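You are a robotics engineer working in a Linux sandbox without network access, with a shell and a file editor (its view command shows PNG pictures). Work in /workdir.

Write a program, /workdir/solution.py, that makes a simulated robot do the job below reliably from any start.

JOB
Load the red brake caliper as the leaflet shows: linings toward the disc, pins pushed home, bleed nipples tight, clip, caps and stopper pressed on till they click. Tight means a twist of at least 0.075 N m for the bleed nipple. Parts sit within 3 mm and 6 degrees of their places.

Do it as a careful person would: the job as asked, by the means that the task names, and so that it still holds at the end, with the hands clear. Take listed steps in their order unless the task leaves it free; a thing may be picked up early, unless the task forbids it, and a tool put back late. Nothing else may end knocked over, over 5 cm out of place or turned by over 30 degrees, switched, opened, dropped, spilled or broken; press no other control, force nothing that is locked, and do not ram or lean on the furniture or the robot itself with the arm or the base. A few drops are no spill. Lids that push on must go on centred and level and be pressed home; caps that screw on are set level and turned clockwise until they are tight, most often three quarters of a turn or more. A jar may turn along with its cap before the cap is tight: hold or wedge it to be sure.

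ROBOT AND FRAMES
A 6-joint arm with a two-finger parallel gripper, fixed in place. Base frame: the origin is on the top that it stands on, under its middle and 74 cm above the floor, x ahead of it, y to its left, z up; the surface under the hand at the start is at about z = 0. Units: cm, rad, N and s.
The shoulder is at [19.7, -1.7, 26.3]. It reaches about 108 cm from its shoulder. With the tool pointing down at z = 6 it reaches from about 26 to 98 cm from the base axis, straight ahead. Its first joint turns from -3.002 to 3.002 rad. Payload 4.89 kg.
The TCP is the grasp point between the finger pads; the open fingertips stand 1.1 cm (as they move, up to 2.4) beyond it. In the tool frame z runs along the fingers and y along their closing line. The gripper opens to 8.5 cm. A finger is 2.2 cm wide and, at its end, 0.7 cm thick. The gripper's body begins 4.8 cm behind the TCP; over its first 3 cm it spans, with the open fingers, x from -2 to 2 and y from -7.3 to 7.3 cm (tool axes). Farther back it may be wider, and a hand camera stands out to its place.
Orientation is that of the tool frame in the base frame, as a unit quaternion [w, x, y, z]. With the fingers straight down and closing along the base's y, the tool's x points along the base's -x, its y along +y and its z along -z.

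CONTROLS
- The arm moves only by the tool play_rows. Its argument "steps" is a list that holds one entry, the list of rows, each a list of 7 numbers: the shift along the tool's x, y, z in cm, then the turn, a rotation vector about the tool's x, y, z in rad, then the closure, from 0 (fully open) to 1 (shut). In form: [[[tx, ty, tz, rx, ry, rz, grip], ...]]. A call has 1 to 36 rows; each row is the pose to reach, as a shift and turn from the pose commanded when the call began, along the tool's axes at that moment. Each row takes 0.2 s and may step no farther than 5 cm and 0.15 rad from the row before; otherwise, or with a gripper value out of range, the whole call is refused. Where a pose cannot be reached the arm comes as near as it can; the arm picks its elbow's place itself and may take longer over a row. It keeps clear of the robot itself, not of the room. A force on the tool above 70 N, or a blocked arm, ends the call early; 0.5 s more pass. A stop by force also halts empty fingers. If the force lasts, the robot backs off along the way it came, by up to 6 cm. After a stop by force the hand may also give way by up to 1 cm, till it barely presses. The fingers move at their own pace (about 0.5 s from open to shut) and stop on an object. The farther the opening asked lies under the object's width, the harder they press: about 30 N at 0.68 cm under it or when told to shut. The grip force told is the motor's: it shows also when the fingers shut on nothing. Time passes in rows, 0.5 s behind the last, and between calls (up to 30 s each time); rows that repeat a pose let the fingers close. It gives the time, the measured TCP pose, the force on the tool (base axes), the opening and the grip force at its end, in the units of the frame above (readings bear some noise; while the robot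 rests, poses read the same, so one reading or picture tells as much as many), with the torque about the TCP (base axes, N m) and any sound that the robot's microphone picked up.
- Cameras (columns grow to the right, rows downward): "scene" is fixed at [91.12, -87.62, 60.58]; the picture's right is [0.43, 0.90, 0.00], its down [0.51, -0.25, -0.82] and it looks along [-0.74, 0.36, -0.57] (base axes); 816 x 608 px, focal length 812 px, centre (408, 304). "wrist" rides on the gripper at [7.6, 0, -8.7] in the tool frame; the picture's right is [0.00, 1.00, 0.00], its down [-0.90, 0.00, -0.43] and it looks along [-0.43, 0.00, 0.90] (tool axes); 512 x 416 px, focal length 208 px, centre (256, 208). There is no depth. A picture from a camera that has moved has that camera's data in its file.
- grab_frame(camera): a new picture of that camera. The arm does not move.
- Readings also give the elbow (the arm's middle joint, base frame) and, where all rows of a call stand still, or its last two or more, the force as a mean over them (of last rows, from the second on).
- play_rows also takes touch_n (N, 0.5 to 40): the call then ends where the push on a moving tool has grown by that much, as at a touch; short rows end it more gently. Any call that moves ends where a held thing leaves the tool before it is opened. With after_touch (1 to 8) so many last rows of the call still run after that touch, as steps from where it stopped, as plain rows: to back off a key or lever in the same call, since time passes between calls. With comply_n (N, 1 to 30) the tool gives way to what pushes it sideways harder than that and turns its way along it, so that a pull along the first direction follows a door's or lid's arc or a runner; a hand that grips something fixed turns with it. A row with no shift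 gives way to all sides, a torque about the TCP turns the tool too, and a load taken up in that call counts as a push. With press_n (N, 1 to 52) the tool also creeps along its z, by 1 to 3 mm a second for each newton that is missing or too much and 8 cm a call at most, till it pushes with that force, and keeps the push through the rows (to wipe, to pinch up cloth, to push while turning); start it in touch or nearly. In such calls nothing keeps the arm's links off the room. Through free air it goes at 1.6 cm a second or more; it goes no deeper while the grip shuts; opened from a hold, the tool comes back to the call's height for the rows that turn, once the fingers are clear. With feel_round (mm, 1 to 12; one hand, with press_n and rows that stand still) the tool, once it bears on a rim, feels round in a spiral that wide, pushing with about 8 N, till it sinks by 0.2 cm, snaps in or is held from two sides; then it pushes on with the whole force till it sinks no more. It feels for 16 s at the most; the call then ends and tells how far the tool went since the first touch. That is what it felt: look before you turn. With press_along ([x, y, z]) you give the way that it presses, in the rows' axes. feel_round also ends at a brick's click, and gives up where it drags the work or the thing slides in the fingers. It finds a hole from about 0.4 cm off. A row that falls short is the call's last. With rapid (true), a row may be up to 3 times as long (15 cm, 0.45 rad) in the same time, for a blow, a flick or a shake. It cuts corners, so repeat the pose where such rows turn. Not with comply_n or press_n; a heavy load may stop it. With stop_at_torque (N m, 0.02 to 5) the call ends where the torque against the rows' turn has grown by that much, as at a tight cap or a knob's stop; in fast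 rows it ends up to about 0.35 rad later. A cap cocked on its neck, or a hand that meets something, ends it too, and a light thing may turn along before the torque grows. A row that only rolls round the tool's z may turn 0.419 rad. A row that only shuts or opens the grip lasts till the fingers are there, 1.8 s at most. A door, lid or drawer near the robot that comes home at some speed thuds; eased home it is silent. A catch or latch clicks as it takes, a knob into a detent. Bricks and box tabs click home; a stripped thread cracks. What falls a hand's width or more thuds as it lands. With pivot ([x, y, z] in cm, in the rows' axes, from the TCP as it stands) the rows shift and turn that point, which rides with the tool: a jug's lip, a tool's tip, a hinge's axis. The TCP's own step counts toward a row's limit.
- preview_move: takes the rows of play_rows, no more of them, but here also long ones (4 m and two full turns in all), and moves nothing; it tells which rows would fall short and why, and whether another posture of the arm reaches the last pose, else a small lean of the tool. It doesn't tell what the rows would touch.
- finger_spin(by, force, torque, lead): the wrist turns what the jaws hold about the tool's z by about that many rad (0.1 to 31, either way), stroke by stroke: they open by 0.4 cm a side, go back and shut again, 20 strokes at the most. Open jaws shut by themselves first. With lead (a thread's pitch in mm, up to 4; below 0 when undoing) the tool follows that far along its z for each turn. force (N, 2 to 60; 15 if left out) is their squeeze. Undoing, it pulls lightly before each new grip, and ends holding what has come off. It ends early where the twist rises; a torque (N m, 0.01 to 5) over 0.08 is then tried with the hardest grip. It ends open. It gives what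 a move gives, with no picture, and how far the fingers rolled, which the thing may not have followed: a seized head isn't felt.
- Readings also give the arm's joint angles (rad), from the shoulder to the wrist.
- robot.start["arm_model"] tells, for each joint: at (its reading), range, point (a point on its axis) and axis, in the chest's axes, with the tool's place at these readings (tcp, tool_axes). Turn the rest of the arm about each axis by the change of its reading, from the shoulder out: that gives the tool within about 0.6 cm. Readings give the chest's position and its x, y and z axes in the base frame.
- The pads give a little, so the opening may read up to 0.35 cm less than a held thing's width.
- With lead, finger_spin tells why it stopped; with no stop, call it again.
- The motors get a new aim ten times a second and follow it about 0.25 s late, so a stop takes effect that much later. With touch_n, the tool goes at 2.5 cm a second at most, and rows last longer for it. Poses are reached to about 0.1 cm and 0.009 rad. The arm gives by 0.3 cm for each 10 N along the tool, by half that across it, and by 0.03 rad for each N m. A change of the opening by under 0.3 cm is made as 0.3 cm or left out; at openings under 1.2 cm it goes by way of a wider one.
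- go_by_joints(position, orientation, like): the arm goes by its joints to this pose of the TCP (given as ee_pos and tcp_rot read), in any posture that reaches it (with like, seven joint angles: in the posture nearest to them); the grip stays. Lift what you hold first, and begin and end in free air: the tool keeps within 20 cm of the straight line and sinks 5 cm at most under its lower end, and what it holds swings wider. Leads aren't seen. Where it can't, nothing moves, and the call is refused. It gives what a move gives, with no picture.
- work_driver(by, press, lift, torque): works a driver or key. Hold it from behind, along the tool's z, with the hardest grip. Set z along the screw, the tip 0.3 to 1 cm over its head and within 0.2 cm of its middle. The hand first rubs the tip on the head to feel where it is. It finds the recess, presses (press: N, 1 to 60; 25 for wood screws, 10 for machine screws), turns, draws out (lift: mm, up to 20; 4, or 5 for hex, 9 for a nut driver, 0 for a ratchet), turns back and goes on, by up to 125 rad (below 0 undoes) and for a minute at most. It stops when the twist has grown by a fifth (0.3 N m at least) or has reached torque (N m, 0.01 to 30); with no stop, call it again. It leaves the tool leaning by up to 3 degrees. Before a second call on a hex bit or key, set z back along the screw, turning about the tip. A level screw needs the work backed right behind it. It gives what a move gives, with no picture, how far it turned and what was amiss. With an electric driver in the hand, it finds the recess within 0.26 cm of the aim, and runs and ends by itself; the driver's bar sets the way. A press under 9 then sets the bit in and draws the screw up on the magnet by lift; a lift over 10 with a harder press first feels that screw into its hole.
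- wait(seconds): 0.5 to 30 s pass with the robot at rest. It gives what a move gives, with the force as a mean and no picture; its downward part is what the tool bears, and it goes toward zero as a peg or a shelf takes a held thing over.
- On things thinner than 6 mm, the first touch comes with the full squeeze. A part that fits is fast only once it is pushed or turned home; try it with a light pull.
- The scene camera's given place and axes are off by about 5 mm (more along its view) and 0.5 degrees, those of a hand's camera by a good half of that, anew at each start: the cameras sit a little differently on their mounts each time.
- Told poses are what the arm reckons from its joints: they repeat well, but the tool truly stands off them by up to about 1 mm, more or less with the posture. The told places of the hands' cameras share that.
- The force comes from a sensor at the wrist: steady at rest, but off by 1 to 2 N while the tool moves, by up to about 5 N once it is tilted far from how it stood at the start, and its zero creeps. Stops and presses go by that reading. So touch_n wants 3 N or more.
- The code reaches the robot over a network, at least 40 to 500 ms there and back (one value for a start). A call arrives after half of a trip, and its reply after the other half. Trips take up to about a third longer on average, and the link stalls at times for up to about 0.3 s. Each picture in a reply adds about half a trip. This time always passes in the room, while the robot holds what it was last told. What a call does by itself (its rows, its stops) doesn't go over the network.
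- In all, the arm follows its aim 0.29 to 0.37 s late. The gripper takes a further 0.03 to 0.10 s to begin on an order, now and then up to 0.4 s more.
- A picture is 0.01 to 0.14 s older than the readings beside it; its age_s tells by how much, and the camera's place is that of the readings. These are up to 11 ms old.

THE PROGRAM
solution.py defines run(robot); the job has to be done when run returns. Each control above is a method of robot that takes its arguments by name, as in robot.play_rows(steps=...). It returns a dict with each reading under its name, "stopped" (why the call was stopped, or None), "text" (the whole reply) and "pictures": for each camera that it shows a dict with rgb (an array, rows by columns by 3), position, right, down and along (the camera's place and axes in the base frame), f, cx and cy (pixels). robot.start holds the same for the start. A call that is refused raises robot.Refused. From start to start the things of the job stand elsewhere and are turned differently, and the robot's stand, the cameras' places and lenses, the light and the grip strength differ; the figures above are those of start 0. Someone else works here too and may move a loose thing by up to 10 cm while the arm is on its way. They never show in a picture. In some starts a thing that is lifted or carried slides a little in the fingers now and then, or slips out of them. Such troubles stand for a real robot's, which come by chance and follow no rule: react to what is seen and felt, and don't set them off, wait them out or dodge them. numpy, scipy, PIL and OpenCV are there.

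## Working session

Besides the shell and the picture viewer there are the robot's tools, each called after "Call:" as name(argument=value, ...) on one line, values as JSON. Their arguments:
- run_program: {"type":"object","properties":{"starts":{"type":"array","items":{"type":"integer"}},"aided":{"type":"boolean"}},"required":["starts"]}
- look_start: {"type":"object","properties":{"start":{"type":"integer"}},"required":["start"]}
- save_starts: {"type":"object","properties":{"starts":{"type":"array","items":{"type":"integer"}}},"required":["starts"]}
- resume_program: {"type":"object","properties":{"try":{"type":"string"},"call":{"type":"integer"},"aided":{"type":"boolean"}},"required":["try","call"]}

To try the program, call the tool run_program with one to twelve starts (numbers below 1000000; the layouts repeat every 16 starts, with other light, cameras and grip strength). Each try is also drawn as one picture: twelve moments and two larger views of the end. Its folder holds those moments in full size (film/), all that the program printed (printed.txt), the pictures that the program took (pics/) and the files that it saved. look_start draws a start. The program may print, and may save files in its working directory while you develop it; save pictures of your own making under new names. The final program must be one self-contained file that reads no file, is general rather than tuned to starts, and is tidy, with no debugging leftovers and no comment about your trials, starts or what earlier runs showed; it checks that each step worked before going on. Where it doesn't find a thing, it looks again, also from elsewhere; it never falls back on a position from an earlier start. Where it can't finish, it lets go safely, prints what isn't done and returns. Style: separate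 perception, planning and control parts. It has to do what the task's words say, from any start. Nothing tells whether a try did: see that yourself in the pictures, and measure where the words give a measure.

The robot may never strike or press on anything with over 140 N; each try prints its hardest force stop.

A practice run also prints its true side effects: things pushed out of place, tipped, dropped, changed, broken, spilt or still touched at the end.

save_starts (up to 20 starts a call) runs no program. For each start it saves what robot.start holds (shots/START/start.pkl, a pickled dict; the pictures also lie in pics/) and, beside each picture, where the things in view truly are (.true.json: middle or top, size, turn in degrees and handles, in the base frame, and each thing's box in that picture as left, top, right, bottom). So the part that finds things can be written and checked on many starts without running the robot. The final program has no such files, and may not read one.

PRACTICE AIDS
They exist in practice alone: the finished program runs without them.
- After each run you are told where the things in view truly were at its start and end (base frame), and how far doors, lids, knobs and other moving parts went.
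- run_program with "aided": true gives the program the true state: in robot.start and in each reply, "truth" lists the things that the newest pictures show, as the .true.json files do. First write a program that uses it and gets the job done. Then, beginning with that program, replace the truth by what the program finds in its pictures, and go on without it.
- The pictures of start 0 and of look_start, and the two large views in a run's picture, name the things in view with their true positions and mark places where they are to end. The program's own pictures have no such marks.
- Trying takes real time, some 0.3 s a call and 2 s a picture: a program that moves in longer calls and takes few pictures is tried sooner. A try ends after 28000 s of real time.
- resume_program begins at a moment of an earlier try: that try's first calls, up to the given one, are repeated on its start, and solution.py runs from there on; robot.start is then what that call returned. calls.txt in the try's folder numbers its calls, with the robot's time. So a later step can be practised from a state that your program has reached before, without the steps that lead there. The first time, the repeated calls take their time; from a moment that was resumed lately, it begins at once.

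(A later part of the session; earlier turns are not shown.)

```bash
cd /workdir && cat src/00_head.py src/10_geometry.py src/20_models.py
```

```text
"""Loads a brake caliper with pads, shims, pins, clip, bleed nipples, caps and stopper.

The file has five parts: geometry, models, perception, planning and control.
Lengths are in cm, angles in rad, and poses are 4 x 4 matrices in the base frame.
"""
import copy
import itertools
from dataclasses import dataclass, field
from functools import cached_property, lru_cache

import cv2
import numpy as np
from scipy import ndimage
from scipy.spatial import ConvexHull
from scipy.spatial.transform import Rotation


class Trouble(Exception):
    """A step did not go as planned."""


class Slipped(Trouble):
    """The part in hand has left the fingers."""


# ======================================================================================
# Geometry
# ======================================================================================

X, Y, Z = np.eye(3)
DEG = np.pi / 180


def rigid(rotation=np.eye(3), position=(0, 0, 0)):
    """Poses from rotations and positions; leading axes broadcast."""
    rotation, position = np.asarray(rotation, float), np.asarray(position, float)
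    pose = np.zeros(np.broadcast_shapes(rotation.shape[:-2], position.shape[:-1]) + (4, 4))
    pose[..., :3, :3], pose[..., :3, 3], pose[..., 3, 3] = rotation, position, 1
    return pose


def shift(*position):
    return rigid(position=position if len(position) == 3 else position[0])


def twist(vector):
    """Poses from six numbers each: a shift and a rotation vector."""
    vector = np.asarray(vector, float)
    rotation = Rotation.from_rotvec(vector[..., 3:].reshape(-1, 3)).as_matrix()
    return rigid(rotation.reshape(vector.shape[:-1] + (3, 3)), vector[..., :3])


def untwist(pose):
    rotation = Rotation.from_matrix(pose[..., :3, :3].reshape(-1, 3, 3)).as_rotvec()
    return np.concatenate([pose[..., :3, 3], rotation.reshape(pose.shape[:-2] + (3,))], -1)


def turn(axis, angle):
    return twist(np.multiply.outer(angle, np.r_[0, 0, 0, axis]))


def inverse(pose):
    rotation = np.swapaxes(pose[..., :3, :3], -1, -2)
    return rigid(rotation, -(rotation @ pose[..., :3, 3:])[..., 0])


def rotate(pose, vectors):
    return vectors @ np.swapaxes(pose[..., :3, :3], -1, -2)


def transform(pose, points):
    return rotate(pose, points) + pose[..., None, :3, 3]


def nudge(pose, vector):
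    """The pose shifted and turned about its own origin, along the base axes."""
    step = twist(vector)
    return rigid(step[..., :3, :3] @ pose[..., :3, :3], step[..., :3, 3] + pose[..., :3, 3])


def origin(pose):
    return pose[..., :3, 3]


def length(vectors):
    return np.linalg.norm(vectors, axis=-1)


def unit(vectors):
    return vectors / np.maximum(length(vectors), 1e-9)[..., None]


def dot(a, b):
    return (a * b).sum(-1)


def circle(count):
    return np.arange(count) * 2 * np.pi / count


# ======================================================================================
# Models: every thing is a set of convex solids
# ======================================================================================

TABLE, RED, PLATE, WOOD, PAPER, BLUE, LINING, STEEL, SPRING, BRASS, RUBBER, YELLOW, HAND = range(13)


class Solid:
    """A convex piece of one material. The edges of a sharp one can be traced in pictures."""

    def __init__(self, corners, material, sharp=True):
        self.corners, self.material, self.sharp = np.array(corners, float), material, sharp
        self.hull = ConvexHull(self.corners)
        self.planes = np.unique(self.hull.equations.round(6) + 0.0, axis=0)

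    def holds(self, points, margin):
        return (points @ self.planes[:, :3].T + self.planes[:, 3]).max(-1) < margin

    def edge_samples(self, spacing):
        """Rows of point, tangent, the normals of the two faces, and length."""
        hull, rows = self.hull, []
        for face, others in enumerate(hull.neighbors):
            for corner, other in enumerate(others):
                normals = hull.equations[[face, other], :3]
                if face < other and normals[0] @ normals[1] < 0.9999:
                    a, b = self.corners[np.delete(hull.simplices[face], corner)]
                    count = int(np.ceil(length(b - a) / spacing))
                    rows += [np.r_[a + (b - a) * t, unit(b - a), *normals, length(b - a) / count]
                             for t in (np.arange(count) + 0.5) / count]
        return np.array(rows)

    def skin_samples(self, spacing):
        """Rows of point, normal and material, spread evenly over the faces."""
        a, b, c = np.moveaxis(self.corners[self.hull.simplices], 1, 0)
        areas = np.cumsum(length(np.cross(b - a, c - a)) / 2)
        steps = np.arange(0.5, areas[-1] / spacing ** 2)
        face = np.searchsorted(areas, steps * spacing ** 2)
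        s, t = np.sqrt(steps * 0.754878 % 1)[:, None], (steps * 0.569840 % 1)[:, None]
        points = (1 - s) * a[face] + s * (1 - t) * b[face] + s * t * c[face]
        return np.c_[points, self.hull.equations[face, :3], np.full(len(face), self.material)]


def box(xs, ys, zs, material, sharp=True):
    return Solid(list(itertools.product(xs, ys, zs)), material, sharp)


def ring(centre, axis, radius, sides=20):
    first = X if axis[0] == 0 else Y
    return np.add(centre, radius * rotate(turn(axis, circle(sides)), first))


def rod(start, axis, size, radius, material, sides=20, end_radius=None, sharp=True):
    end = ring(np.add(start, size * axis), axis, end_radius or radius, sides)
    return Solid(np.r_[ring(start, axis, radius, sides), end], material, sharp)


def hole(centre, axis, radius):
    """Edge samples for the rim of a hole in a face whose normal is the axis."""
    points = ring(centre, axis, radius)
    return np.c_[points, unit(np.cross(axis, points - centre)), np.tile(axis, (20, 2)),
                 np.full(20, 0.1 * np.pi * radius)]


class Shape:
    """The solids of one rigid thing, with samples of its edges and of its skin."""

    def __init__(self, solids, holes=(), spacing=0.2, creases=True):
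        self.solids, self.holes, self.spacing, self.creases = solids, holes, spacing, creases
        self.corners = np.concatenate([solid.corners for solid in solids])
        self.radius = length(self.corners).max()
        self.round = max(np.ptp(self.corners[:, :2], axis=0)) < 2

    def _exposed(self, solid, rows):
        buried = [other.holds(rows[:, :3], 0.01) for other in self.solids if other is not solid]
        return rows[~np.any(buried, axis=0)] if buried else rows

    @cached_property
    def edges(self):
        """Edge samples; the last column tells whether an edge shows off the outline, too."""
        rows = np.concatenate([self._exposed(solid, solid.edge_samples(self.spacing))
                               for solid in self.solids if solid.sharp])
        crease = self.creases & (dot(rows[:, 6:9], rows[:, 9:12]) < 0.7)
        if not self.creases:
            rows, crease = rows[rows[:, 2] > 0.05], crease[rows[:, 2] > 0.05]
        return np.concatenate([np.c_[rows, crease]] + [np.c_[h, np.ones(20)] for h in self.holes])

    @cached_property
    def feet(self):
        """Points on which the thing may rest."""
        outer = self.corners[ConvexHull(self.corners).vertices]
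        return np.r_[outer[::len(outer) // 40 + 1], self.skin[::len(self.skin) // 30, :3]]

    @cached_property
    def skin(self):
        return np.concatenate([self._exposed(solid, solid.skin_samples(self.spacing))
                               for solid in self.solids])


# The bench frame lies under the caliper's middle: x toward the pin board, y toward the leaflet.
NIPPLE_PORTS, STOPPER_PORT, PORT_TOP = [(5.5, 3.7), (5.5, -3.7)], (-5.5, -3.7), 7.22
RACK_X, PAD_SLOTS, SHIM_SLOTS = -18.5, (-4.1, 0.7), (5.7, 9.9)
PIN_RESTS, HOLDER_HOLES = (15, 18.6), [(x, -4.8, 2.1) for x in (15, 18.5, 22)]


def _caliper():
    solids = [box((-9, 9), (-7.8, 7.8), (0, 0.6), PLATE),
              box((4.2, 7.8), (-7.5, -5.3), (0.6, 0.62), PAPER, False),
              box((-3.9, 3.9), (-0.58, 0.58), (0.6, 5.4), STEEL)]
    for s in (-1, 1):
        solids += [box((-6.5, 6.5), (2.4 * s, 5.1 * s), (0.6, 6.2), RED, False),
                   box((4 * s, 6.5 * s), (-2.4, 2.4), (0.6, 6.2), RED, False)]
        for x in (-2.4, 2.4):
            solids += [rod((x * 0.85, 5.1 * s, 3.6), s * Y, 0.55, 1.9, RED, 12, sharp=False),
                       rod((x, 2.65 * s, 7.7), s * Y, 0.92, 0.8, RED, 12, sharp=False),
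                       box((x - 0.8, x + 0.8), (2.65 * s, 3.57 * s), (6.2, 7.7), RED, False)]
    return solids + [rod((*port, 5), Z, PORT_TOP - 5, 0.95, RED, sharp=False)
                     for port in (*NIPPLE_PORTS, STOPPER_PORT)]


def _rack():
    walls = [(y + s * half, y + s * (half + 0.6)) for s in (-1, 1)
             for slots, half in ((PAD_SLOTS, 0.83), (SHIM_SLOTS, 0.18)) for y in slots]
    return ([box((RACK_X - 5.2, RACK_X + 5.2), (-6.8, 12.8), (0, 0.8), WOOD)]
            + [box((RACK_X - 3.1, RACK_X + 3.1), ys, (0.8, 2.5), WOOD, False) for ys in walls])


def _pin_board():
    solids = [box((12.7, 24.3), (-7.2, 11.2), (0, 0.8), WOOD),
              box((13.7, 23.3), (-5.8, -3.8), (0.8, 2.1), WOOD, False)]
    for ys in ((4.1, 4.7), (7.9, 8.5)):
        solids += [box((21.1, 23.1), ys, (0.8, 2.2), WOOD, False)]
        for x in PIN_RESTS:
            solids += [box((x - 0.9, x + 0.9), ys, (0.8, 2), WOOD, False)]
            solids += [box((x + 0.35 * s, x + 0.9 * s), ys, (2, 2.5), WOOD, False) for s in (-1, 1)]
    return solids


def _eared_plate(front, back, bottom, material):
    """The outline that pads and shims share: a plate with two pierced ears."""
    solids = [box((-3.9, 3.9), (front, back), (bottom, bottom + 5), material)]
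    for x in (-2.4, 2.4):
        arch = np.r_[ring((x, 0, bottom + 5.7), Y, 0.8),
                     [(x - 0.8, 0, bottom + 4.9), (x + 0.8, 0, bottom + 4.9)]]
        solids.append(Solid(np.r_[arch + front * Y, arch + back * Y], material))
    return solids


BENCH = Shape(_caliper() + _rack() + _pin_board(),
              [hole((*port, PORT_TOP), Z, 0.57) for port in (*NIPPLE_PORTS, STOPPER_PORT)]
              + [hole(centre, Z, 0.515) for centre in HOLDER_HOLES], 0.6, creases=False)
LEAFLET = Shape([Solid([(x, y, z) for x in (-21, 21) for y, z in ((0, 0), (14, 26.5), (19.3, 0))],
                       PAPER)], spacing=2)
PAGE = unit(np.array([0, 14, 26.5]))
PAD = Shape(_eared_plate(0.25, 0.75, -3.25, BLUE)
            + [box((-3.6, 3.6), (-0.75, 0.25), (-3.05, 1.55), LINING)], spacing=0.45)
SHIM = Shape(_eared_plate(-0.1, 0.1, -3.8, STEEL)
             + [box((-1.1, 1.1), (-0.1, 0.1), (1.1, 3.8), STEEL)], spacing=0.45)
PIN = Shape([rod((0, 0, 3.2), Z, 1.4, 0.6, STEEL), rod((0, 0, -4), Z, 7.2, 0.3, STEEL),
             rod((0, 0, -4), -Z, 0.6, 0.3, STEEL, end_radius=0.1)], spacing=0.25)
CLIP = Shape([box((-3.1, 3.1), (-0.9, 0.9), (-0.22, -0.1), SPRING),
              box((-0.9, 0.9), (-0.9, 0.9), (-0.1, 0.9), SPRING)]
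             + [box((2.85 * s, 3.1 * s), (-0.9, 0.9), (-0.9, -0.22), SPRING) for s in (-1, 1)],
             spacing=0.28)
NIPPLE = Shape([rod((0, 0, -1.5), Z, 1, 0.475, BRASS), rod((0, 0, -0.5), Z, 1, 0.808, BRASS, 6),
                rod((0, 0, 0.5), Z, 0.95, 0.33, BRASS)])
CAP = Shape([rod((0, 0, -0.72), Z, 1.44, 0.7, RUBBER)])
STOPPER = Shape([rod((0, 0, -1.15), Z, 0.85, 0.48, YELLOW), rod((0, 0, -0.3), Z, 1.45, 0.85, YELLOW)])


def fingertip(opening):
    """How far the fingertips stand beyond the TCP."""
    return np.sqrt(5.75 ** 2 - (opening / 2 - 0.57) ** 2) - 3.3


@lru_cache(maxsize=None)
def gripper(opening):
    """The hand at an opening, in the tool frame."""
    def link(half_width, radius, *joints):
        return Solid(np.concatenate([ring((x, side * y, z), X, radius, 8) for y, z in joints
                                     for x in (-half_width, half_width)]), HAND)

    y, z, share = opening / 2, fingertip(opening), opening / 8.5
    solids = []
    for side in (-1, 1):
        elbow = (5.5 + 0.9 * share, -7 - 1.9 * share)
        solids += [box((-1.1, 1.1), (side * y, side * (y + 0.7)), (z - 3.75, z), HAND),
                   link(0.8, 0.5, (y + 0.7, z - 1.7), (y + 0.95, z - 2.8), (y + 0.9, z - 4.4)),
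                   link(1.95, 0.62, (y + 0.75, z - 4.45), (1.32, -7.75)),
                   link(1.35, 0.6, (y + 0.9, z - 4.45), (y + 2.55, z - 5.1)),
                   link(1.35, 0.65, (y + 2.55, z - 5.1), elbow),
                   link(1.35, 0.65, elbow, (3, -8.3))]
    return Shape(solids + [box((-1.7, 1.7), (-2.6, 2.6), (-9, -5), HAND),
                           rod((0, 0, -6.6), -Z, 2.2, 2.6, HAND, 12, end_radius=3.9),
                           rod((0, 0, -8.8), -Z, 15, 3.9, HAND, 12),
                           box((-5.7, -3), (-1.5, 1.5), (-12, -6), HAND),
                           box((6.3, 9.9), (-1.3, 1.3), (-10.8, -7.2), HAND, False)], spacing=0.5)
```

```bash
cd /workdir && cat src/30_view.py src/32_edges.py
```

```text
# ======================================================================================
# Perception
# ======================================================================================

@dataclass(eq=False)
class Body:
    """A shape at a place."""
    shape: Shape
    pose: np.ndarray


class View:
    """One picture and the pose of the camera that took it."""

    def __init__(self, picture, hand=(), mount=np.eye(4), table=None):
        axes = np.transpose([picture[name] for name in ("right", "down", "along")])
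        self.told = rigid(Rotation.from_matrix(axes).as_matrix(), picture["position"])
        self.camera = self.told @ mount
        self.rgb, self.hand, self.table = picture["rgb"], list(hand), table
        self.focal, self.centre = picture["f"], np.array([picture["cx"], picture["cy"]]) - 0.5
        self.size = np.array(self.rgb.shape[1::-1])

    def window(self, centre, radius):
        """The piece of the picture around a point, or None if that is out of sight."""
        pixel, depth = self.project(centre)
        if depth < 2 or not self.shows(pixel):
            return None
        half = radius * self.focal / depth * length(self.rays(pixel)) + 8
        low = np.maximum(pixel - half, 0).astype(int)
        piece = copy.copy(self)
        piece.rgb = self.rgb[low[1]:int(pixel[1] + half), low[0]:int(pixel[0] + half)]
        piece.centre, piece.size = self.centre - low, np.array(piece.rgb.shape[1::-1])
        return piece

    def project(self, points):
        """Pixels and depths of points."""
        local = (points - origin(self.camera)) @ self.camera[:3, :3]
        depth = local[..., 2]
        return local[..., :2] / np.maximum(depth, 0.1)[..., None] * self.focal + self.centre, depth

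    def shows(self, pixels, border=0):
        return ((pixels >= border) & (pixels <= self.size - 1 - border)).all(-1)

    def rays(self, pixels):
        """Directions through pixels, scaled to a depth of one."""
        flat = (pixels - self.centre) / self.focal
        return rotate(self.camera, np.concatenate([flat, np.ones_like(flat[..., :1])], -1))

    def render(self, bodies):
        """The depth and the material that each pixel should show."""
        slopes = [((np.arange(n) - c) / self.focal).astype(np.float32)
                  for n, c in zip(self.size, self.centre)]
        upward = self.camera[2, :3].astype(np.float32)
        fall = -(upward[0] * slopes[0] + upward[1] * slopes[1][:, None] + upward[2])
        depth = np.float32(self.camera[2, 3]) / np.maximum(fall, 1e-3)
        material = np.full(depth.shape, TABLE, np.uint8)
        for body in bodies:
            local = inverse(self.camera) @ body.pose
            for solid in body.shape.solids:
                pixels, depths = self.project(transform(body.pose, solid.corners))
                low = np.clip(np.floor(pixels.min(0)), 0, self.size).astype(int)
                high = np.clip(np.ceil(pixels.max(0)) + 1, 0, self.size).astype(int)
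                normals = rotate(local, solid.planes[:, :3])
                gaps = solid.planes[:, 3] - normals @ origin(local)
                if depths.max() < 1 or gaps.max() < 0 or (high <= low).any():
                    continue
                cols, rows = slice(low[0], high[0]), slice(low[1], high[1])
                near, far = np.zeros_like(depth[rows, cols]), depth[rows, cols].copy()
                for (a, b, c), gap in zip(normals.astype(np.float32), gaps.astype(np.float32)):
                    approach = -(a * slopes[0][cols] + (b * slopes[1][rows, None] + c))
                    if gap > 0:
                        np.maximum(near, gap / np.maximum(approach, 1e-6), out=near)
                    else:
                        np.minimum(far, gap / np.minimum(approach, -1e-6), out=far)
                hit = near < far
                depth[rows, cols][hit], material[rows, cols][hit] = near[hit], solid.material
        return depth, material

    def expect(self, bodies):
        """Notes what the picture should show, with the hand in front of it."""
        self.depth, self.material = self.render(self.hand + bodies)
        hand = np.where(self.material == HAND, self.depth, np.inf)
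        self.depth = np.minimum(self.depth, cv2.erode(hand, np.ones((5, 5), np.uint8)))
        smooth = cv2.GaussianBlur(np.float32(self.rgb), (0, 0), 0.6)
        grey = smooth.mean(-1, keepdims=True)
        self.tone = grey + 2.5 * cv2.GaussianBlur(smooth - grey, (0, 0), 0.6)
        return self


def sample(image, pixels):
    """The values of an image between its pixels."""
    flat = pixels.reshape(-1, 2).astype(np.float32)
    rows = np.resize(flat, (len(flat) // 1024 + 1, 1024, 2))
    values = cv2.remap(image, rows, None, cv2.INTER_LINEAR, borderMode=cv2.BORDER_REPLICATE)
    return values.reshape((-1,) + image.shape[2:])[:len(flat)].reshape(
        pixels.shape[:-1] + image.shape[2:])


def self_hidden(shape, eye, points):
    """Which points of a shape its own solids hide from an eye, all in the shape's frame."""
    sights = unit(eye - points)
    hidden = np.zeros(len(points), bool)
    for solid in shape.solids:
        gaps = points @ solid.planes[:, :3].T + solid.planes[:, 3] + 0.015
        approach = -sights @ solid.planes[:, :3].T
        enter = np.where(gaps > 0, gaps / np.maximum(approach, 1e-9), 0).max(1)
        leave = np.where(approach < 0, gaps / np.minimum(approach, -1e-9), 1e3).min(1)
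        hidden |= (enter < leave) & (enter > 0)
    return hidden


def trace(view, body, reach):
    """Matches a body's visible edges with the steps in a picture, up to `reach` pixels away.

    Gives the points, how a shift of each moves it across its edge, the misses, and weights.
    """
    edges = body.shape.edges
    eye = transform(inverse(body.pose), origin(view.camera)[None])[0]
    first, second = (dot(edges[:, k:k + 3], eye - edges[:, :3]) > 0 for k in (6, 9))
    edges = edges[(first != second) | (first & (edges[:, 13] > 0))]
    points = transform(body.pose, edges[:, :3])
    pixels, depths = view.project(points)
    keep = view.shows(pixels, reach + 2) & (sample(view.depth, pixels) > depths - 0.7)
    keep[keep] = ~self_hidden(body.shape, eye, edges[keep, :3])
    edges, points, pixels, depths = edges[keep], points[keep], pixels[keep], depths[keep]
    spans = view.project(points + rotate(body.pose, edges[:, 3:6]) * edges[:, 12:13])[0] - pixels
    along = unit(spans)
    across = along[:, ::-1] * (1, -1)
    offsets = np.arange(-reach - 1, reach + 1.1, 0.5)
    grid = (pixels[:, None, None] + offsets[:, None, None] * across[:, None, None]
            + np.array([-1, 0, 1])[:, None] * along[:, None, None])
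    profiles = sample(view.tone, grid).mean(2)
    steps = length(profiles[:, 2:] - profiles[:, :-2])
    steps *= 6 / np.sqrt(profiles.mean((1, 2)) + 10)[:, None]
    before, here, after = steps[:, :-2], steps[:, 1:-1], steps[:, 2:]
    places = offsets[2:-2] + 0.25 * (before - after) / np.minimum(before + after - 2 * here, -1e-6)
    merit = ((here >= before) & (here > after)) * here / (here + 8)
    best = np.arange(len(points)), np.argmax(merit * np.exp(-(offsets[2:-2] / reach) ** 2), 1)
    weights = merit[best] ** 2 * np.minimum(length(spans), 4) / 4
    inward = dot(across, pixels - view.centre) / view.focal
    slopes = rotate(view.camera, np.c_[across, -inward]) * (view.focal / depths)[:, None]
    return points, slopes, np.clip(places[best], -reach, reach), weights


def leverage(points, slopes, pivot):
    """How the misses change with a shift and with a turn about the pivot."""
    return np.c_[slopes, np.cross(points - pivot, slopes)]


def robust_step(rows, misses, weights, stiffness, pull, spread):
    """The least-squares step that discounts stray matches and heeds a prior."""
    step = np.zeros(rows.shape[1])
    for scale in np.geomspace(spread, 0.5, 5):
        trust = weights / (1 + ((misses - rows @ step) / scale) ** 2) ** 2
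        step = np.linalg.solve((rows.T * trust) @ rows + stiffness,
                               (rows.T * trust) @ misses + stiffness @ pull)
    return step, trust.sum() / max(weights.sum(), 1e-6)


def calibrate(views, bench, clutter):
    """Fits the bench and the camera's seat on the hand to several pictures at once."""
    stiffness = np.diag(np.r_[5, 5, 0.05, 0.001, 0.001, 0.5, [0.3] * 3, [0.006] * 3] ** -2.0)
    mount = inverse(views[0].told) @ views[0].camera
    for reach in (9, 6, 4, 3, 2, 2):
        blocks = []
        for view in views:
            if reach in (9, 3):
                view.expect([bench] + clutter)
            points, slopes, misses, weights = trace(view, bench, reach)
            seat = leverage(points, slopes, origin(view.camera)).reshape(-1, 3) @ view.camera[:3, :3]
            rows = np.c_[leverage(points, slopes, origin(bench.pose)), -seat.reshape(-1, 6)]
            blocks.append((rows, misses, weights))
        pull = np.r_[0, 0, -bench.pose[2, 3], np.cross(bench.pose[:3, 2], Z), -untwist(mount)]
        step, agreement = robust_step(*map(np.concatenate, zip(*blocks)), stiffness, pull, reach)
        bench.pose, mount = nudge(bench.pose, step[:6]), mount @ twist(step[6:])
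        for view in views:
            view.camera = view.told @ mount
    return mount, agreement


def polish(body, views, spread, reaches=(3, 2, 2)):
    """Draws a body onto the edges in the pictures; `spread` tells how far it may be off.

    Tells which share of its visible edges then lies on a step in the pictures.
    """
    before, stiffness, agreement = body.pose, np.linalg.inv(spread), 0
    for reach in reaches:
        points, slopes, misses, weights = map(
            np.concatenate, zip(*[trace(view, body, reach) for view in views]))
        pull = np.r_[origin(before) - origin(body.pose), untwist(before @ inverse(body.pose))[3:]]
        step, agreement = robust_step(leverage(points, slopes, origin(body.pose)), misses, weights,
                                      stiffness, pull, reach)
        body.pose = nudge(body.pose, step)
    return agreement
```

```bash
cd /workdir && cat src/34_parts.py src/36_bench.py
```

```text
# Per material, the mean and the spread of three logarithms taken relative to the table:
# brightness, red over green, and green over blue.
COLOURS = {TABLE: ((0, 0, 0), (0.25, 0.025, 0.022)),
           RED: ((-0.75, 0.8, 0), (0.5, 0.28, 0.07)),
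           PLATE: ((-0.8, 0.08, -0.09), (0.38, 0.05, 0.035)),
           WOOD: ((-0.3, 0.19, 0.12), (0.42, 0.03, 0.035)),
           PAPER: ((0.3, 0.07, -0.09), (0.25, 0.025, 0.04)),
           BLUE: ((-0.8, -0.22, -0.38), (0.4, 0.11, 0.1)),
           LINING: ((-0.4, 0.1, -0.05), (0.33, 0.025, 0.025)),
           STEEL: ((-0.1, 0.07, -0.08), (0.5, 0.04, 0.06)),
           SPRING: ((-0.65, 0.06, -0.1), (0.28, 0.025, 0.03)),
           BRASS: ((-0.35, 0.3, 0.68), (0.38, 0.06, 0.14)),
           RUBBER: ((-1.05, 0.06, -0.1), (0.27, 0.03, 0.03)),
           YELLOW: ((-0.1, 0.245, 1.0), (0.33, 0.035, 0.2)),
           HAND: ((-1.0, 0.06, -0.04), (0.55, 0.05, 0.06))}


def table_colour(views, bench):
    """The colour of the table round the bench, in pictures whose expectation is known."""
    spots = transform(bench, np.mgrid[-30:31, -20:15, :1].reshape(3, -1).T)
    colours = []
    for view in views:
        pixels = view.project(spots)[0]
        cols, rows = pixels[view.shows(pixels)].astype(int).T
        colours.append(view.rgb[rows, cols][view.material[rows, cols] == TABLE])
    return np.median(np.concatenate(colours), 0)


def evidence(view, materials):
    """Per material and pixel, from -1 to 1: is it that material rather than the expected one?"""
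    smooth = cv2.GaussianBlur(np.float32(view.rgb), (0, 0), 0.8)
    red, green, blue = cv2.split(np.log(smooth / np.float32(view.table) + 0.08))
    hues = (red + green + blue) / 3, red - green, green - blue

    def likeness(material):
        return -sum(((hue - mean) / spread) ** 2 / 2 + float(np.log(spread))
                    for hue, mean, spread in zip(hues, *COLOURS[material]))

    rival = np.zeros_like(red)
    for other in np.unique(view.material):
        near = cv2.dilate(np.uint8(view.material == other), np.ones((5, 5), np.uint8))
        rival = np.maximum(rival, near * likeness(other))
    return [np.clip((likeness(material) - rival) / 3, -1, 1) for material in materials]


def grain(image, blur):
    """How clearly each pixel lies on an edge, times the cosine and sine of twice its heading."""
    dx, dy = (cv2.Sobel(image, -1, k, 1 - k, scale=1 / 8) for k in (1, 0))
    noise = 0.16 * (image.mean(-1) + 10)
    xx, yy, xy = (cv2.GaussianBlur(dot(a, b), (0, 0), 0.7) for a, b in ((dx, dx), (dy, dy), (dx, dy)))
    strength = np.sqrt(xx + yy)
    ridge = (strength / (cv2.dilate(strength, np.ones((5, 5), np.uint8)) + 1e-3)) ** 2
    return [cv2.GaussianBlur(part * ridge / (xx + yy + noise), (0, 0), blur)
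            for part in (yy - xx, -2 * xy)]


@lru_cache(maxsize=None)
def outlooks(shape):
    """A thinned set of skin and edge samples, and from which directions each is in sight."""
    steps = np.arange(0.5, 150)
    rise, round_ = 1 - steps / 75, steps * 2.399963
    directions = np.c_[np.sqrt(1 - rise ** 2)[:, None] * np.c_[np.cos(round_), np.sin(round_)], rise]
    skin = shape.skin[np.linspace(0, len(shape.skin) - 1, 200).astype(int)]
    sights = [np.array([~self_hidden(shape, 20 * direction, rows[:, :3]) for direction in directions])
              for rows in (skin, shape.edges)]
    return directions, skin, *sights


class Clues:
    """Tells how well a shape at each of many poses would explain one picture."""

    def __init__(self, view, shape):
        self.view, self.shape = view, shape
        self.directions, self.skin, self.skin_seen, self.edges_seen = outlooks(shape)
        self.materials = np.unique(self.skin[:, 6]).astype(int)
        self.colours = [cv2.merge([cv2.GaussianBlur(layer, (0, 0), 0.8), view.depth])
                        for layer in evidence(view, self.materials)]
        self.grain = cv2.merge(grain(view.tone, 0.8) + [view.depth])

    def _project(self, local, points):
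        x, y, z = np.moveaxis(np.float32(local[:, :3] @ np.c_[points, np.ones(len(points))].T), 1, 0)
        scale = np.float32(self.view.focal) / np.maximum(z, 1)
        return x * scale + float(self.view.centre[0]), y * scale + float(self.view.centre[1]), z

    def weigh(self, poses):
        """Per pose: the colour evidence, the area in sight, the edge evidence, their length."""
        local = inverse(self.view.camera) @ poses
        eyes = origin(inverse(local))
        side = np.argmax(eyes @ self.directions.T, 1)

        def facing(rows, k):
            return np.float32(eyes @ rows[:, k:k + 3].T - dot(rows[:, :3], rows[:, k:k + 3]))

        agree = area = 0
        for material, image in zip(self.materials, self.colours):
            own = self.skin[:, 6] == material
            x, y, z = self._project(local, self.skin[own, :3])
            found = cv2.remap(image, x, y, cv2.INTER_LINEAR)
            size = (np.maximum(facing(self.skin[own], 3), 0) / np.maximum(z, 1) ** 3
                    * (found[..., 1] > z - 0.4) * self.skin_seen[:, own][side])
            agree, area = agree + dot(size, found[..., 0]), area + size.sum(1)
        patch = (self.view.focal * self.shape.spacing) ** 2 * len(self.shape.skin) / len(self.skin)
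        edges = self.shape.edges
        x, y, z = self._project(local, edges[:, :3])
        dx, dy, _ = self._project(local, edges[:, :3] + edges[:, 3:6] * edges[:, 12:13])
        dx, dy, found = dx - x, dy - y, cv2.remap(self.grain, x, y, cv2.INTER_LINEAR)
        first, second = facing(edges, 6) > 0, facing(edges, 9) > 0
        drawn = (((first != second) | (first & (edges[:, 13] > 0)))
                 & (found[..., 2] > z - 0.4) & self.edges_seen[side])
        span = np.hypot(dx, dy) + 1e-6
        match = (found[..., 0] * (dx * dx - dy * dy) + found[..., 1] * 2 * dx * dy) / span
        return np.stack([agree * patch, area * patch, dot(match, drawn), dot(span, drawn)], -1)


def merit(clues, poses):
    """The support for each pose in all pictures, in pixels, and the most that it could get."""
    agree, area, match, span = sum(clue.weigh(poses) for clue in clues).T
    worth = 1.2 * np.sqrt(area.mean() / len(clues)) ** 0.7
    return agree + worth * (match - 0.15 * span), area + worth * 0.5 * span + 150


def best_views(views, centre, radius, bodies, count):
    """Windows round a point in the pictures that show it best."""
    windows = []
    for view in sorted(views, key=lambda view: length(origin(view.camera) - centre)):
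        window = view.window(centre, radius)
        if window and len(windows) < count:
            pixels, depths = window.project(centre + 0.5 * np.r_[np.eye(3), -np.eye(3)[:2]])
            if (sample(window.expect(bodies).depth, pixels) > depths - 0.5).mean() > 0.5:
                windows.append(window)
    return windows


def lying_poses(shape, terrain, centre, scatter, count, dice):
    """Random ways in which a shape may have come to rest near a point."""
    sides = np.r_[turn(X, circle(4)), turn(Y, np.array([-90, 90]) * DEG)]
    lean = dice.normal(size=(count, 3)) * dice.choice([0.03, 0.1, 0.5], (count, 1))
    poses = (twist(np.c_[centre + scatter * dice.normal(size=(count, 3)), lean])
             @ turn(Z, dice.uniform(0, 2 * np.pi, count)) @ sides[dice.integers(6, size=count)])
    poses[:, 2, 3] -= terrain.above(transform(poses, shape.feet), terrain.narrowed).min(1)
    return poses


def locate(shape, windows, terrain, seeds):
    """Climbs from the seeds to the pose that best explains the pictures. Also rates it, up to 1."""
    clues, dice = [Clues(window, shape) for window in windows], np.random.default_rng(0)

    def rate(poses):
        support, most = merit(clues, poses)
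        feet = transform(poses, shape.feet)
        sunk = np.maximum(-terrain.above(feet, terrain.narrowed).min(1) - 0.05, 0)
        afloat = np.maximum(terrain.above(feet, terrain.widened[2]).min(1) - 0.05, 0)
        return support - most.mean() * (0.5 * np.minimum(sunk, 1.5) + 0.2 * np.minimum(afloat, 1))

    poses, scores = seeds, rate(seeds)
    for count, stride in zip((32, 32, 16, 16, 8, 8, 8, 4, 4, 4), np.geomspace(0.3, 0.04, 10)):
        kept = distinct(shape, poses[np.argsort(-scores)], count)
        sizes = stride * np.r_[1, 1, 0.5, np.full(3, 1.5 / shape.radius)] * shape.radius ** 0.4
        steps = dice.normal(size=(len(kept), 320 // count, 6)) * sizes
        steps *= dice.random(steps.shape) < 0.6
        steps[:, 0] = 0
        tried = nudge(kept[:, None], steps)
        rated = rate(tried.reshape(-1, 4, 4)).reshape(len(kept), -1)
        poses, scores = tried[np.arange(len(kept)), rated.argmax(1)], rated.max(1)
    bodies = [Body(shape, pose) for pose in poses]
    for body in bodies:
        polish(body, windows, np.diag([0.2] * 3 + [0.1] * 3) ** 2)
    poses = np.array([body.pose for body in bodies])
    scores, most = rate(poses), merit(clues, poses)[1]
    return poses[scores.argmax()], scores.max() / most[scores.argmax()]


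def distinct(shape, poses, count):
    """The first poses of a list, leaving out those that nearly repeat an earlier one."""
    marks = np.c_[origin(poses) / shape.radius, poses[:, :3, 2]]
    if not shape.round:
        marks = np.c_[marks, poses[:, :3, 1]]
    free, kept = np.ones(len(poses), bool), []
    while free.any() and len(kept) < count:
        kept.append(free.argmax())
        free &= length(marks - marks[kept[-1]]) > 0.45
    return poses[kept]


def right_way_round(cap, windows):
    """Turns a cap's pose so that its open end is where the pictures show a dark middle."""
    vote = 0
    for view in windows:
        facing = unit(origin(view.camera) - origin(cap)) @ cap[:3, 2]
        middle, rim = (np.median(sample(view.tone.mean(-1), view.project(transform(
            cap, ring(0.72 * np.sign(facing) * Z, Z, radius)))[0])) + 3 for radius in (0.15, 0.56))
        vote += (abs(facing) > 0.25) * facing * np.log(middle / rim / 0.62)
    return cap if vote >= 0 else cap @ turn(X, np.pi)


def sightings(shape, views, bodies, terrain, count):
    """The spots on the bench where most pictures agree on a part's colours."""
    cell = 0.3
    grid = np.moveaxis(np.mgrid[-34:34.5:cell, -28:30:cell, :1], 0, -1)[:, :, 0]
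    spots = transform(bodies[0].pose, grid)
    spots[..., 2] -= terrain.above(spots, terrain.height)
    allowed = np.ones(spots.shape[:2], bool)
    for leaflet in (body for body in bodies if body.shape is LEAFLET):
        across, behind, _ = np.moveaxis(transform(inverse(leaflet.pose), spots), -1, 0)
        allowed = behind < np.clip(np.abs(across) - 21.5, 0, 8) - 0.3
    allowed &= (np.abs(grid[..., 0]) < 31) | (grid[..., 1] < 16)
    spots = spots + np.array([0.3, 0.9])[:, None, None, None] * Z
    votes, weights = 0, 0.3
    for view in views:
        view = copy.copy(view).expect(bodies)
        pixels, depths = view.project(spots)
        seen = view.shows(pixels, 2) & (sample(view.depth, pixels) > depths - 0.3)
        weight = seen * np.minimum(25 / np.maximum(depths, 1), 2)
        colours = np.max(evidence(view, [solid.material for solid in shape.solids]), 0)
        votes, weights = votes + weight * sample(colours, pixels), weights + weight
    support = np.maximum((votes / weights).max(0) + 0.3, 0) ** 2 * allowed * (weights[0] > 1)
    support = ndimage.gaussian_filter(support, 0.3 * shape.radius / cell) * allowed
    peaks = support * (support == ndimage.maximum_filter(support, int(1.5 * shape.radius / cell)))
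    order = np.argsort(-peaks, axis=None)[:count]
    return spots[1].reshape(-1, 3)[order[peaks.ravel()[order] > 0.04]]


def examine(shape, views, bodies, terrain, spot, scatter, known=()):
    """The best fit of a part near a spot, and its rating."""
    windows = best_views(views, spot, shape.radius + 2.5 * scatter + 0.5, bodies, 4)
    if not windows:
        return None, 0
    seeds = lying_poses(shape, terrain, spot, scatter, 1500, np.random.default_rng(0))
    pose, rating = locate(shape, windows, terrain, np.array([*known, *seeds]))
    return (right_way_round(pose, windows) if shape is CAP else pose), rating


def slide_to_best(rate, poses):
    """Slides and turns poses on the table toward the best rating."""
    dice = np.random.default_rng(0)
    for stride in np.geomspace(2.5, 0.15, 10):
        poses = poses[np.argsort(-rate(poses))[:10]]
        steps = stride * dice.normal(size=(10, 20, 6)) * (1, 1, 0, 0, 0, 0.04)
        poses = np.r_[poses, nudge(poses[:, None], steps).reshape(-1, 4, 4)]
    ratings = rate(poses)
    return poses[ratings.argmax()], ratings.max()


def spot_bench(view):
    """The bench's pose in a picture from afar, found by its colours, and a rating up to 1."""
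    red, green, blue = cv2.split(np.log(cv2.GaussianBlur(np.float32(view.rgb), (0, 0), 1) + 12))
    is_red, is_blue = red - np.maximum(green, blue) > 0.45, blue - red > 0.25
    is_wood = ~is_red & (red - green > 0.09) & (green - blue > 0.13)
    is_dark = ~is_red & ~is_wood & (green < np.median(green) - 0.3)
    is_blue = cv2.dilate(np.uint8(is_blue), np.ones((7, 7), np.uint8))
    masks = cv2.GaussianBlur(np.float32(np.dstack([is_red, is_wood, is_dark, is_blue])), (0, 0), 1)
    skin = np.concatenate([BENCH.skin[::7]] + [PAD.skin[::9] + (RACK_X, y, 4, 0, 0, 0, 0)
                                               for y in PAD_SLOTS])
    kinds = (skin[:, 6:] == (RED, WOOD, PLATE, BLUE)) * np.array([1, 0.6, 0.6, 1.5])

    def rate(poses):
        eyes = transform(inverse(poses), origin(view.camera)[None])
        facing = np.maximum(dot(unit(eyes - skin[:, :3]), skin[:, 3:6]), 0) * (skin[:, 2] > 0.1)
        pixels = view.project(transform(poses, skin[:, :3]))[0]
        hits = sample(masks, pixels) * view.shows(pixels)[..., None]
        return dot(facing, dot(hits, kinds)) / (facing @ kinds.sum(1))

    _, _, stats, centres = cv2.connectedComponentsWithStats(np.uint8(is_red))
    rays = view.rays(centres[1:][np.argsort(-stats[1:, cv2.CC_STAT_AREA])[:6]])
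    rays = rays[rays[:, 2] < -0.1]
    if not len(rays):
        return None, 0
    places = (origin(view.camera) + rays * (4 - view.camera[2, 3]) / rays[:, 2:]) * (1, 1, 0)
    pose, rating = slide_to_best(rate, (shift(places)[:, None] @ turn(Z, circle(36))).reshape(-1, 4, 4))
    other, other_rating = slide_to_best(rate, np.tile(pose @ turn(Z, np.pi), (10, 1, 1)))
    return (pose, rating) if rating > other_rating else (other, other_rating)


def spot_leaflet(views, bench):
    """The leaflet's pose behind the caliper: white within the rim of its page, and not beyond."""
    pairs = []
    for inset in (0.4, 1.2, 3):
        pairs += [(inset * PAGE + x * X, x * X - inset * Y) for x in range(-20, 21, 2)]
        pairs += [(up * PAGE + side * (21 - inset) * X, up * PAGE + side * (21 + inset) * X)
                  for up in (1, 3, 5, 7) for side in (-1, 1)]
    points, signs = np.reshape(pairs, (-1, 3)), np.tile([1, -1], len(pairs))
    views = [copy.copy(view).expect([bench]) for view in views]
    whites = [np.maximum(evidence(view, [PAPER])[0], 0) for view in views]

    def rate(poses):
        total = 0
        for view, white in zip(views, whites):
            pixels, depths = view.project(transform(poses, points))
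            seen = view.shows(pixels) & (sample(view.depth, pixels) > depths - 2)
            both = np.repeat(seen[:, ::2] & seen[:, 1::2], 2, axis=1)
            total = total + (both * sample(white, pixels)) @ signs
        return total

    grid = np.mgrid[-16:17:4, 12:28:1.5, :1, :1, :1, -0.3:0.31:0.1].reshape(6, -1).T
    return slide_to_best(rate, bench.pose @ twist(grid))[0]
```

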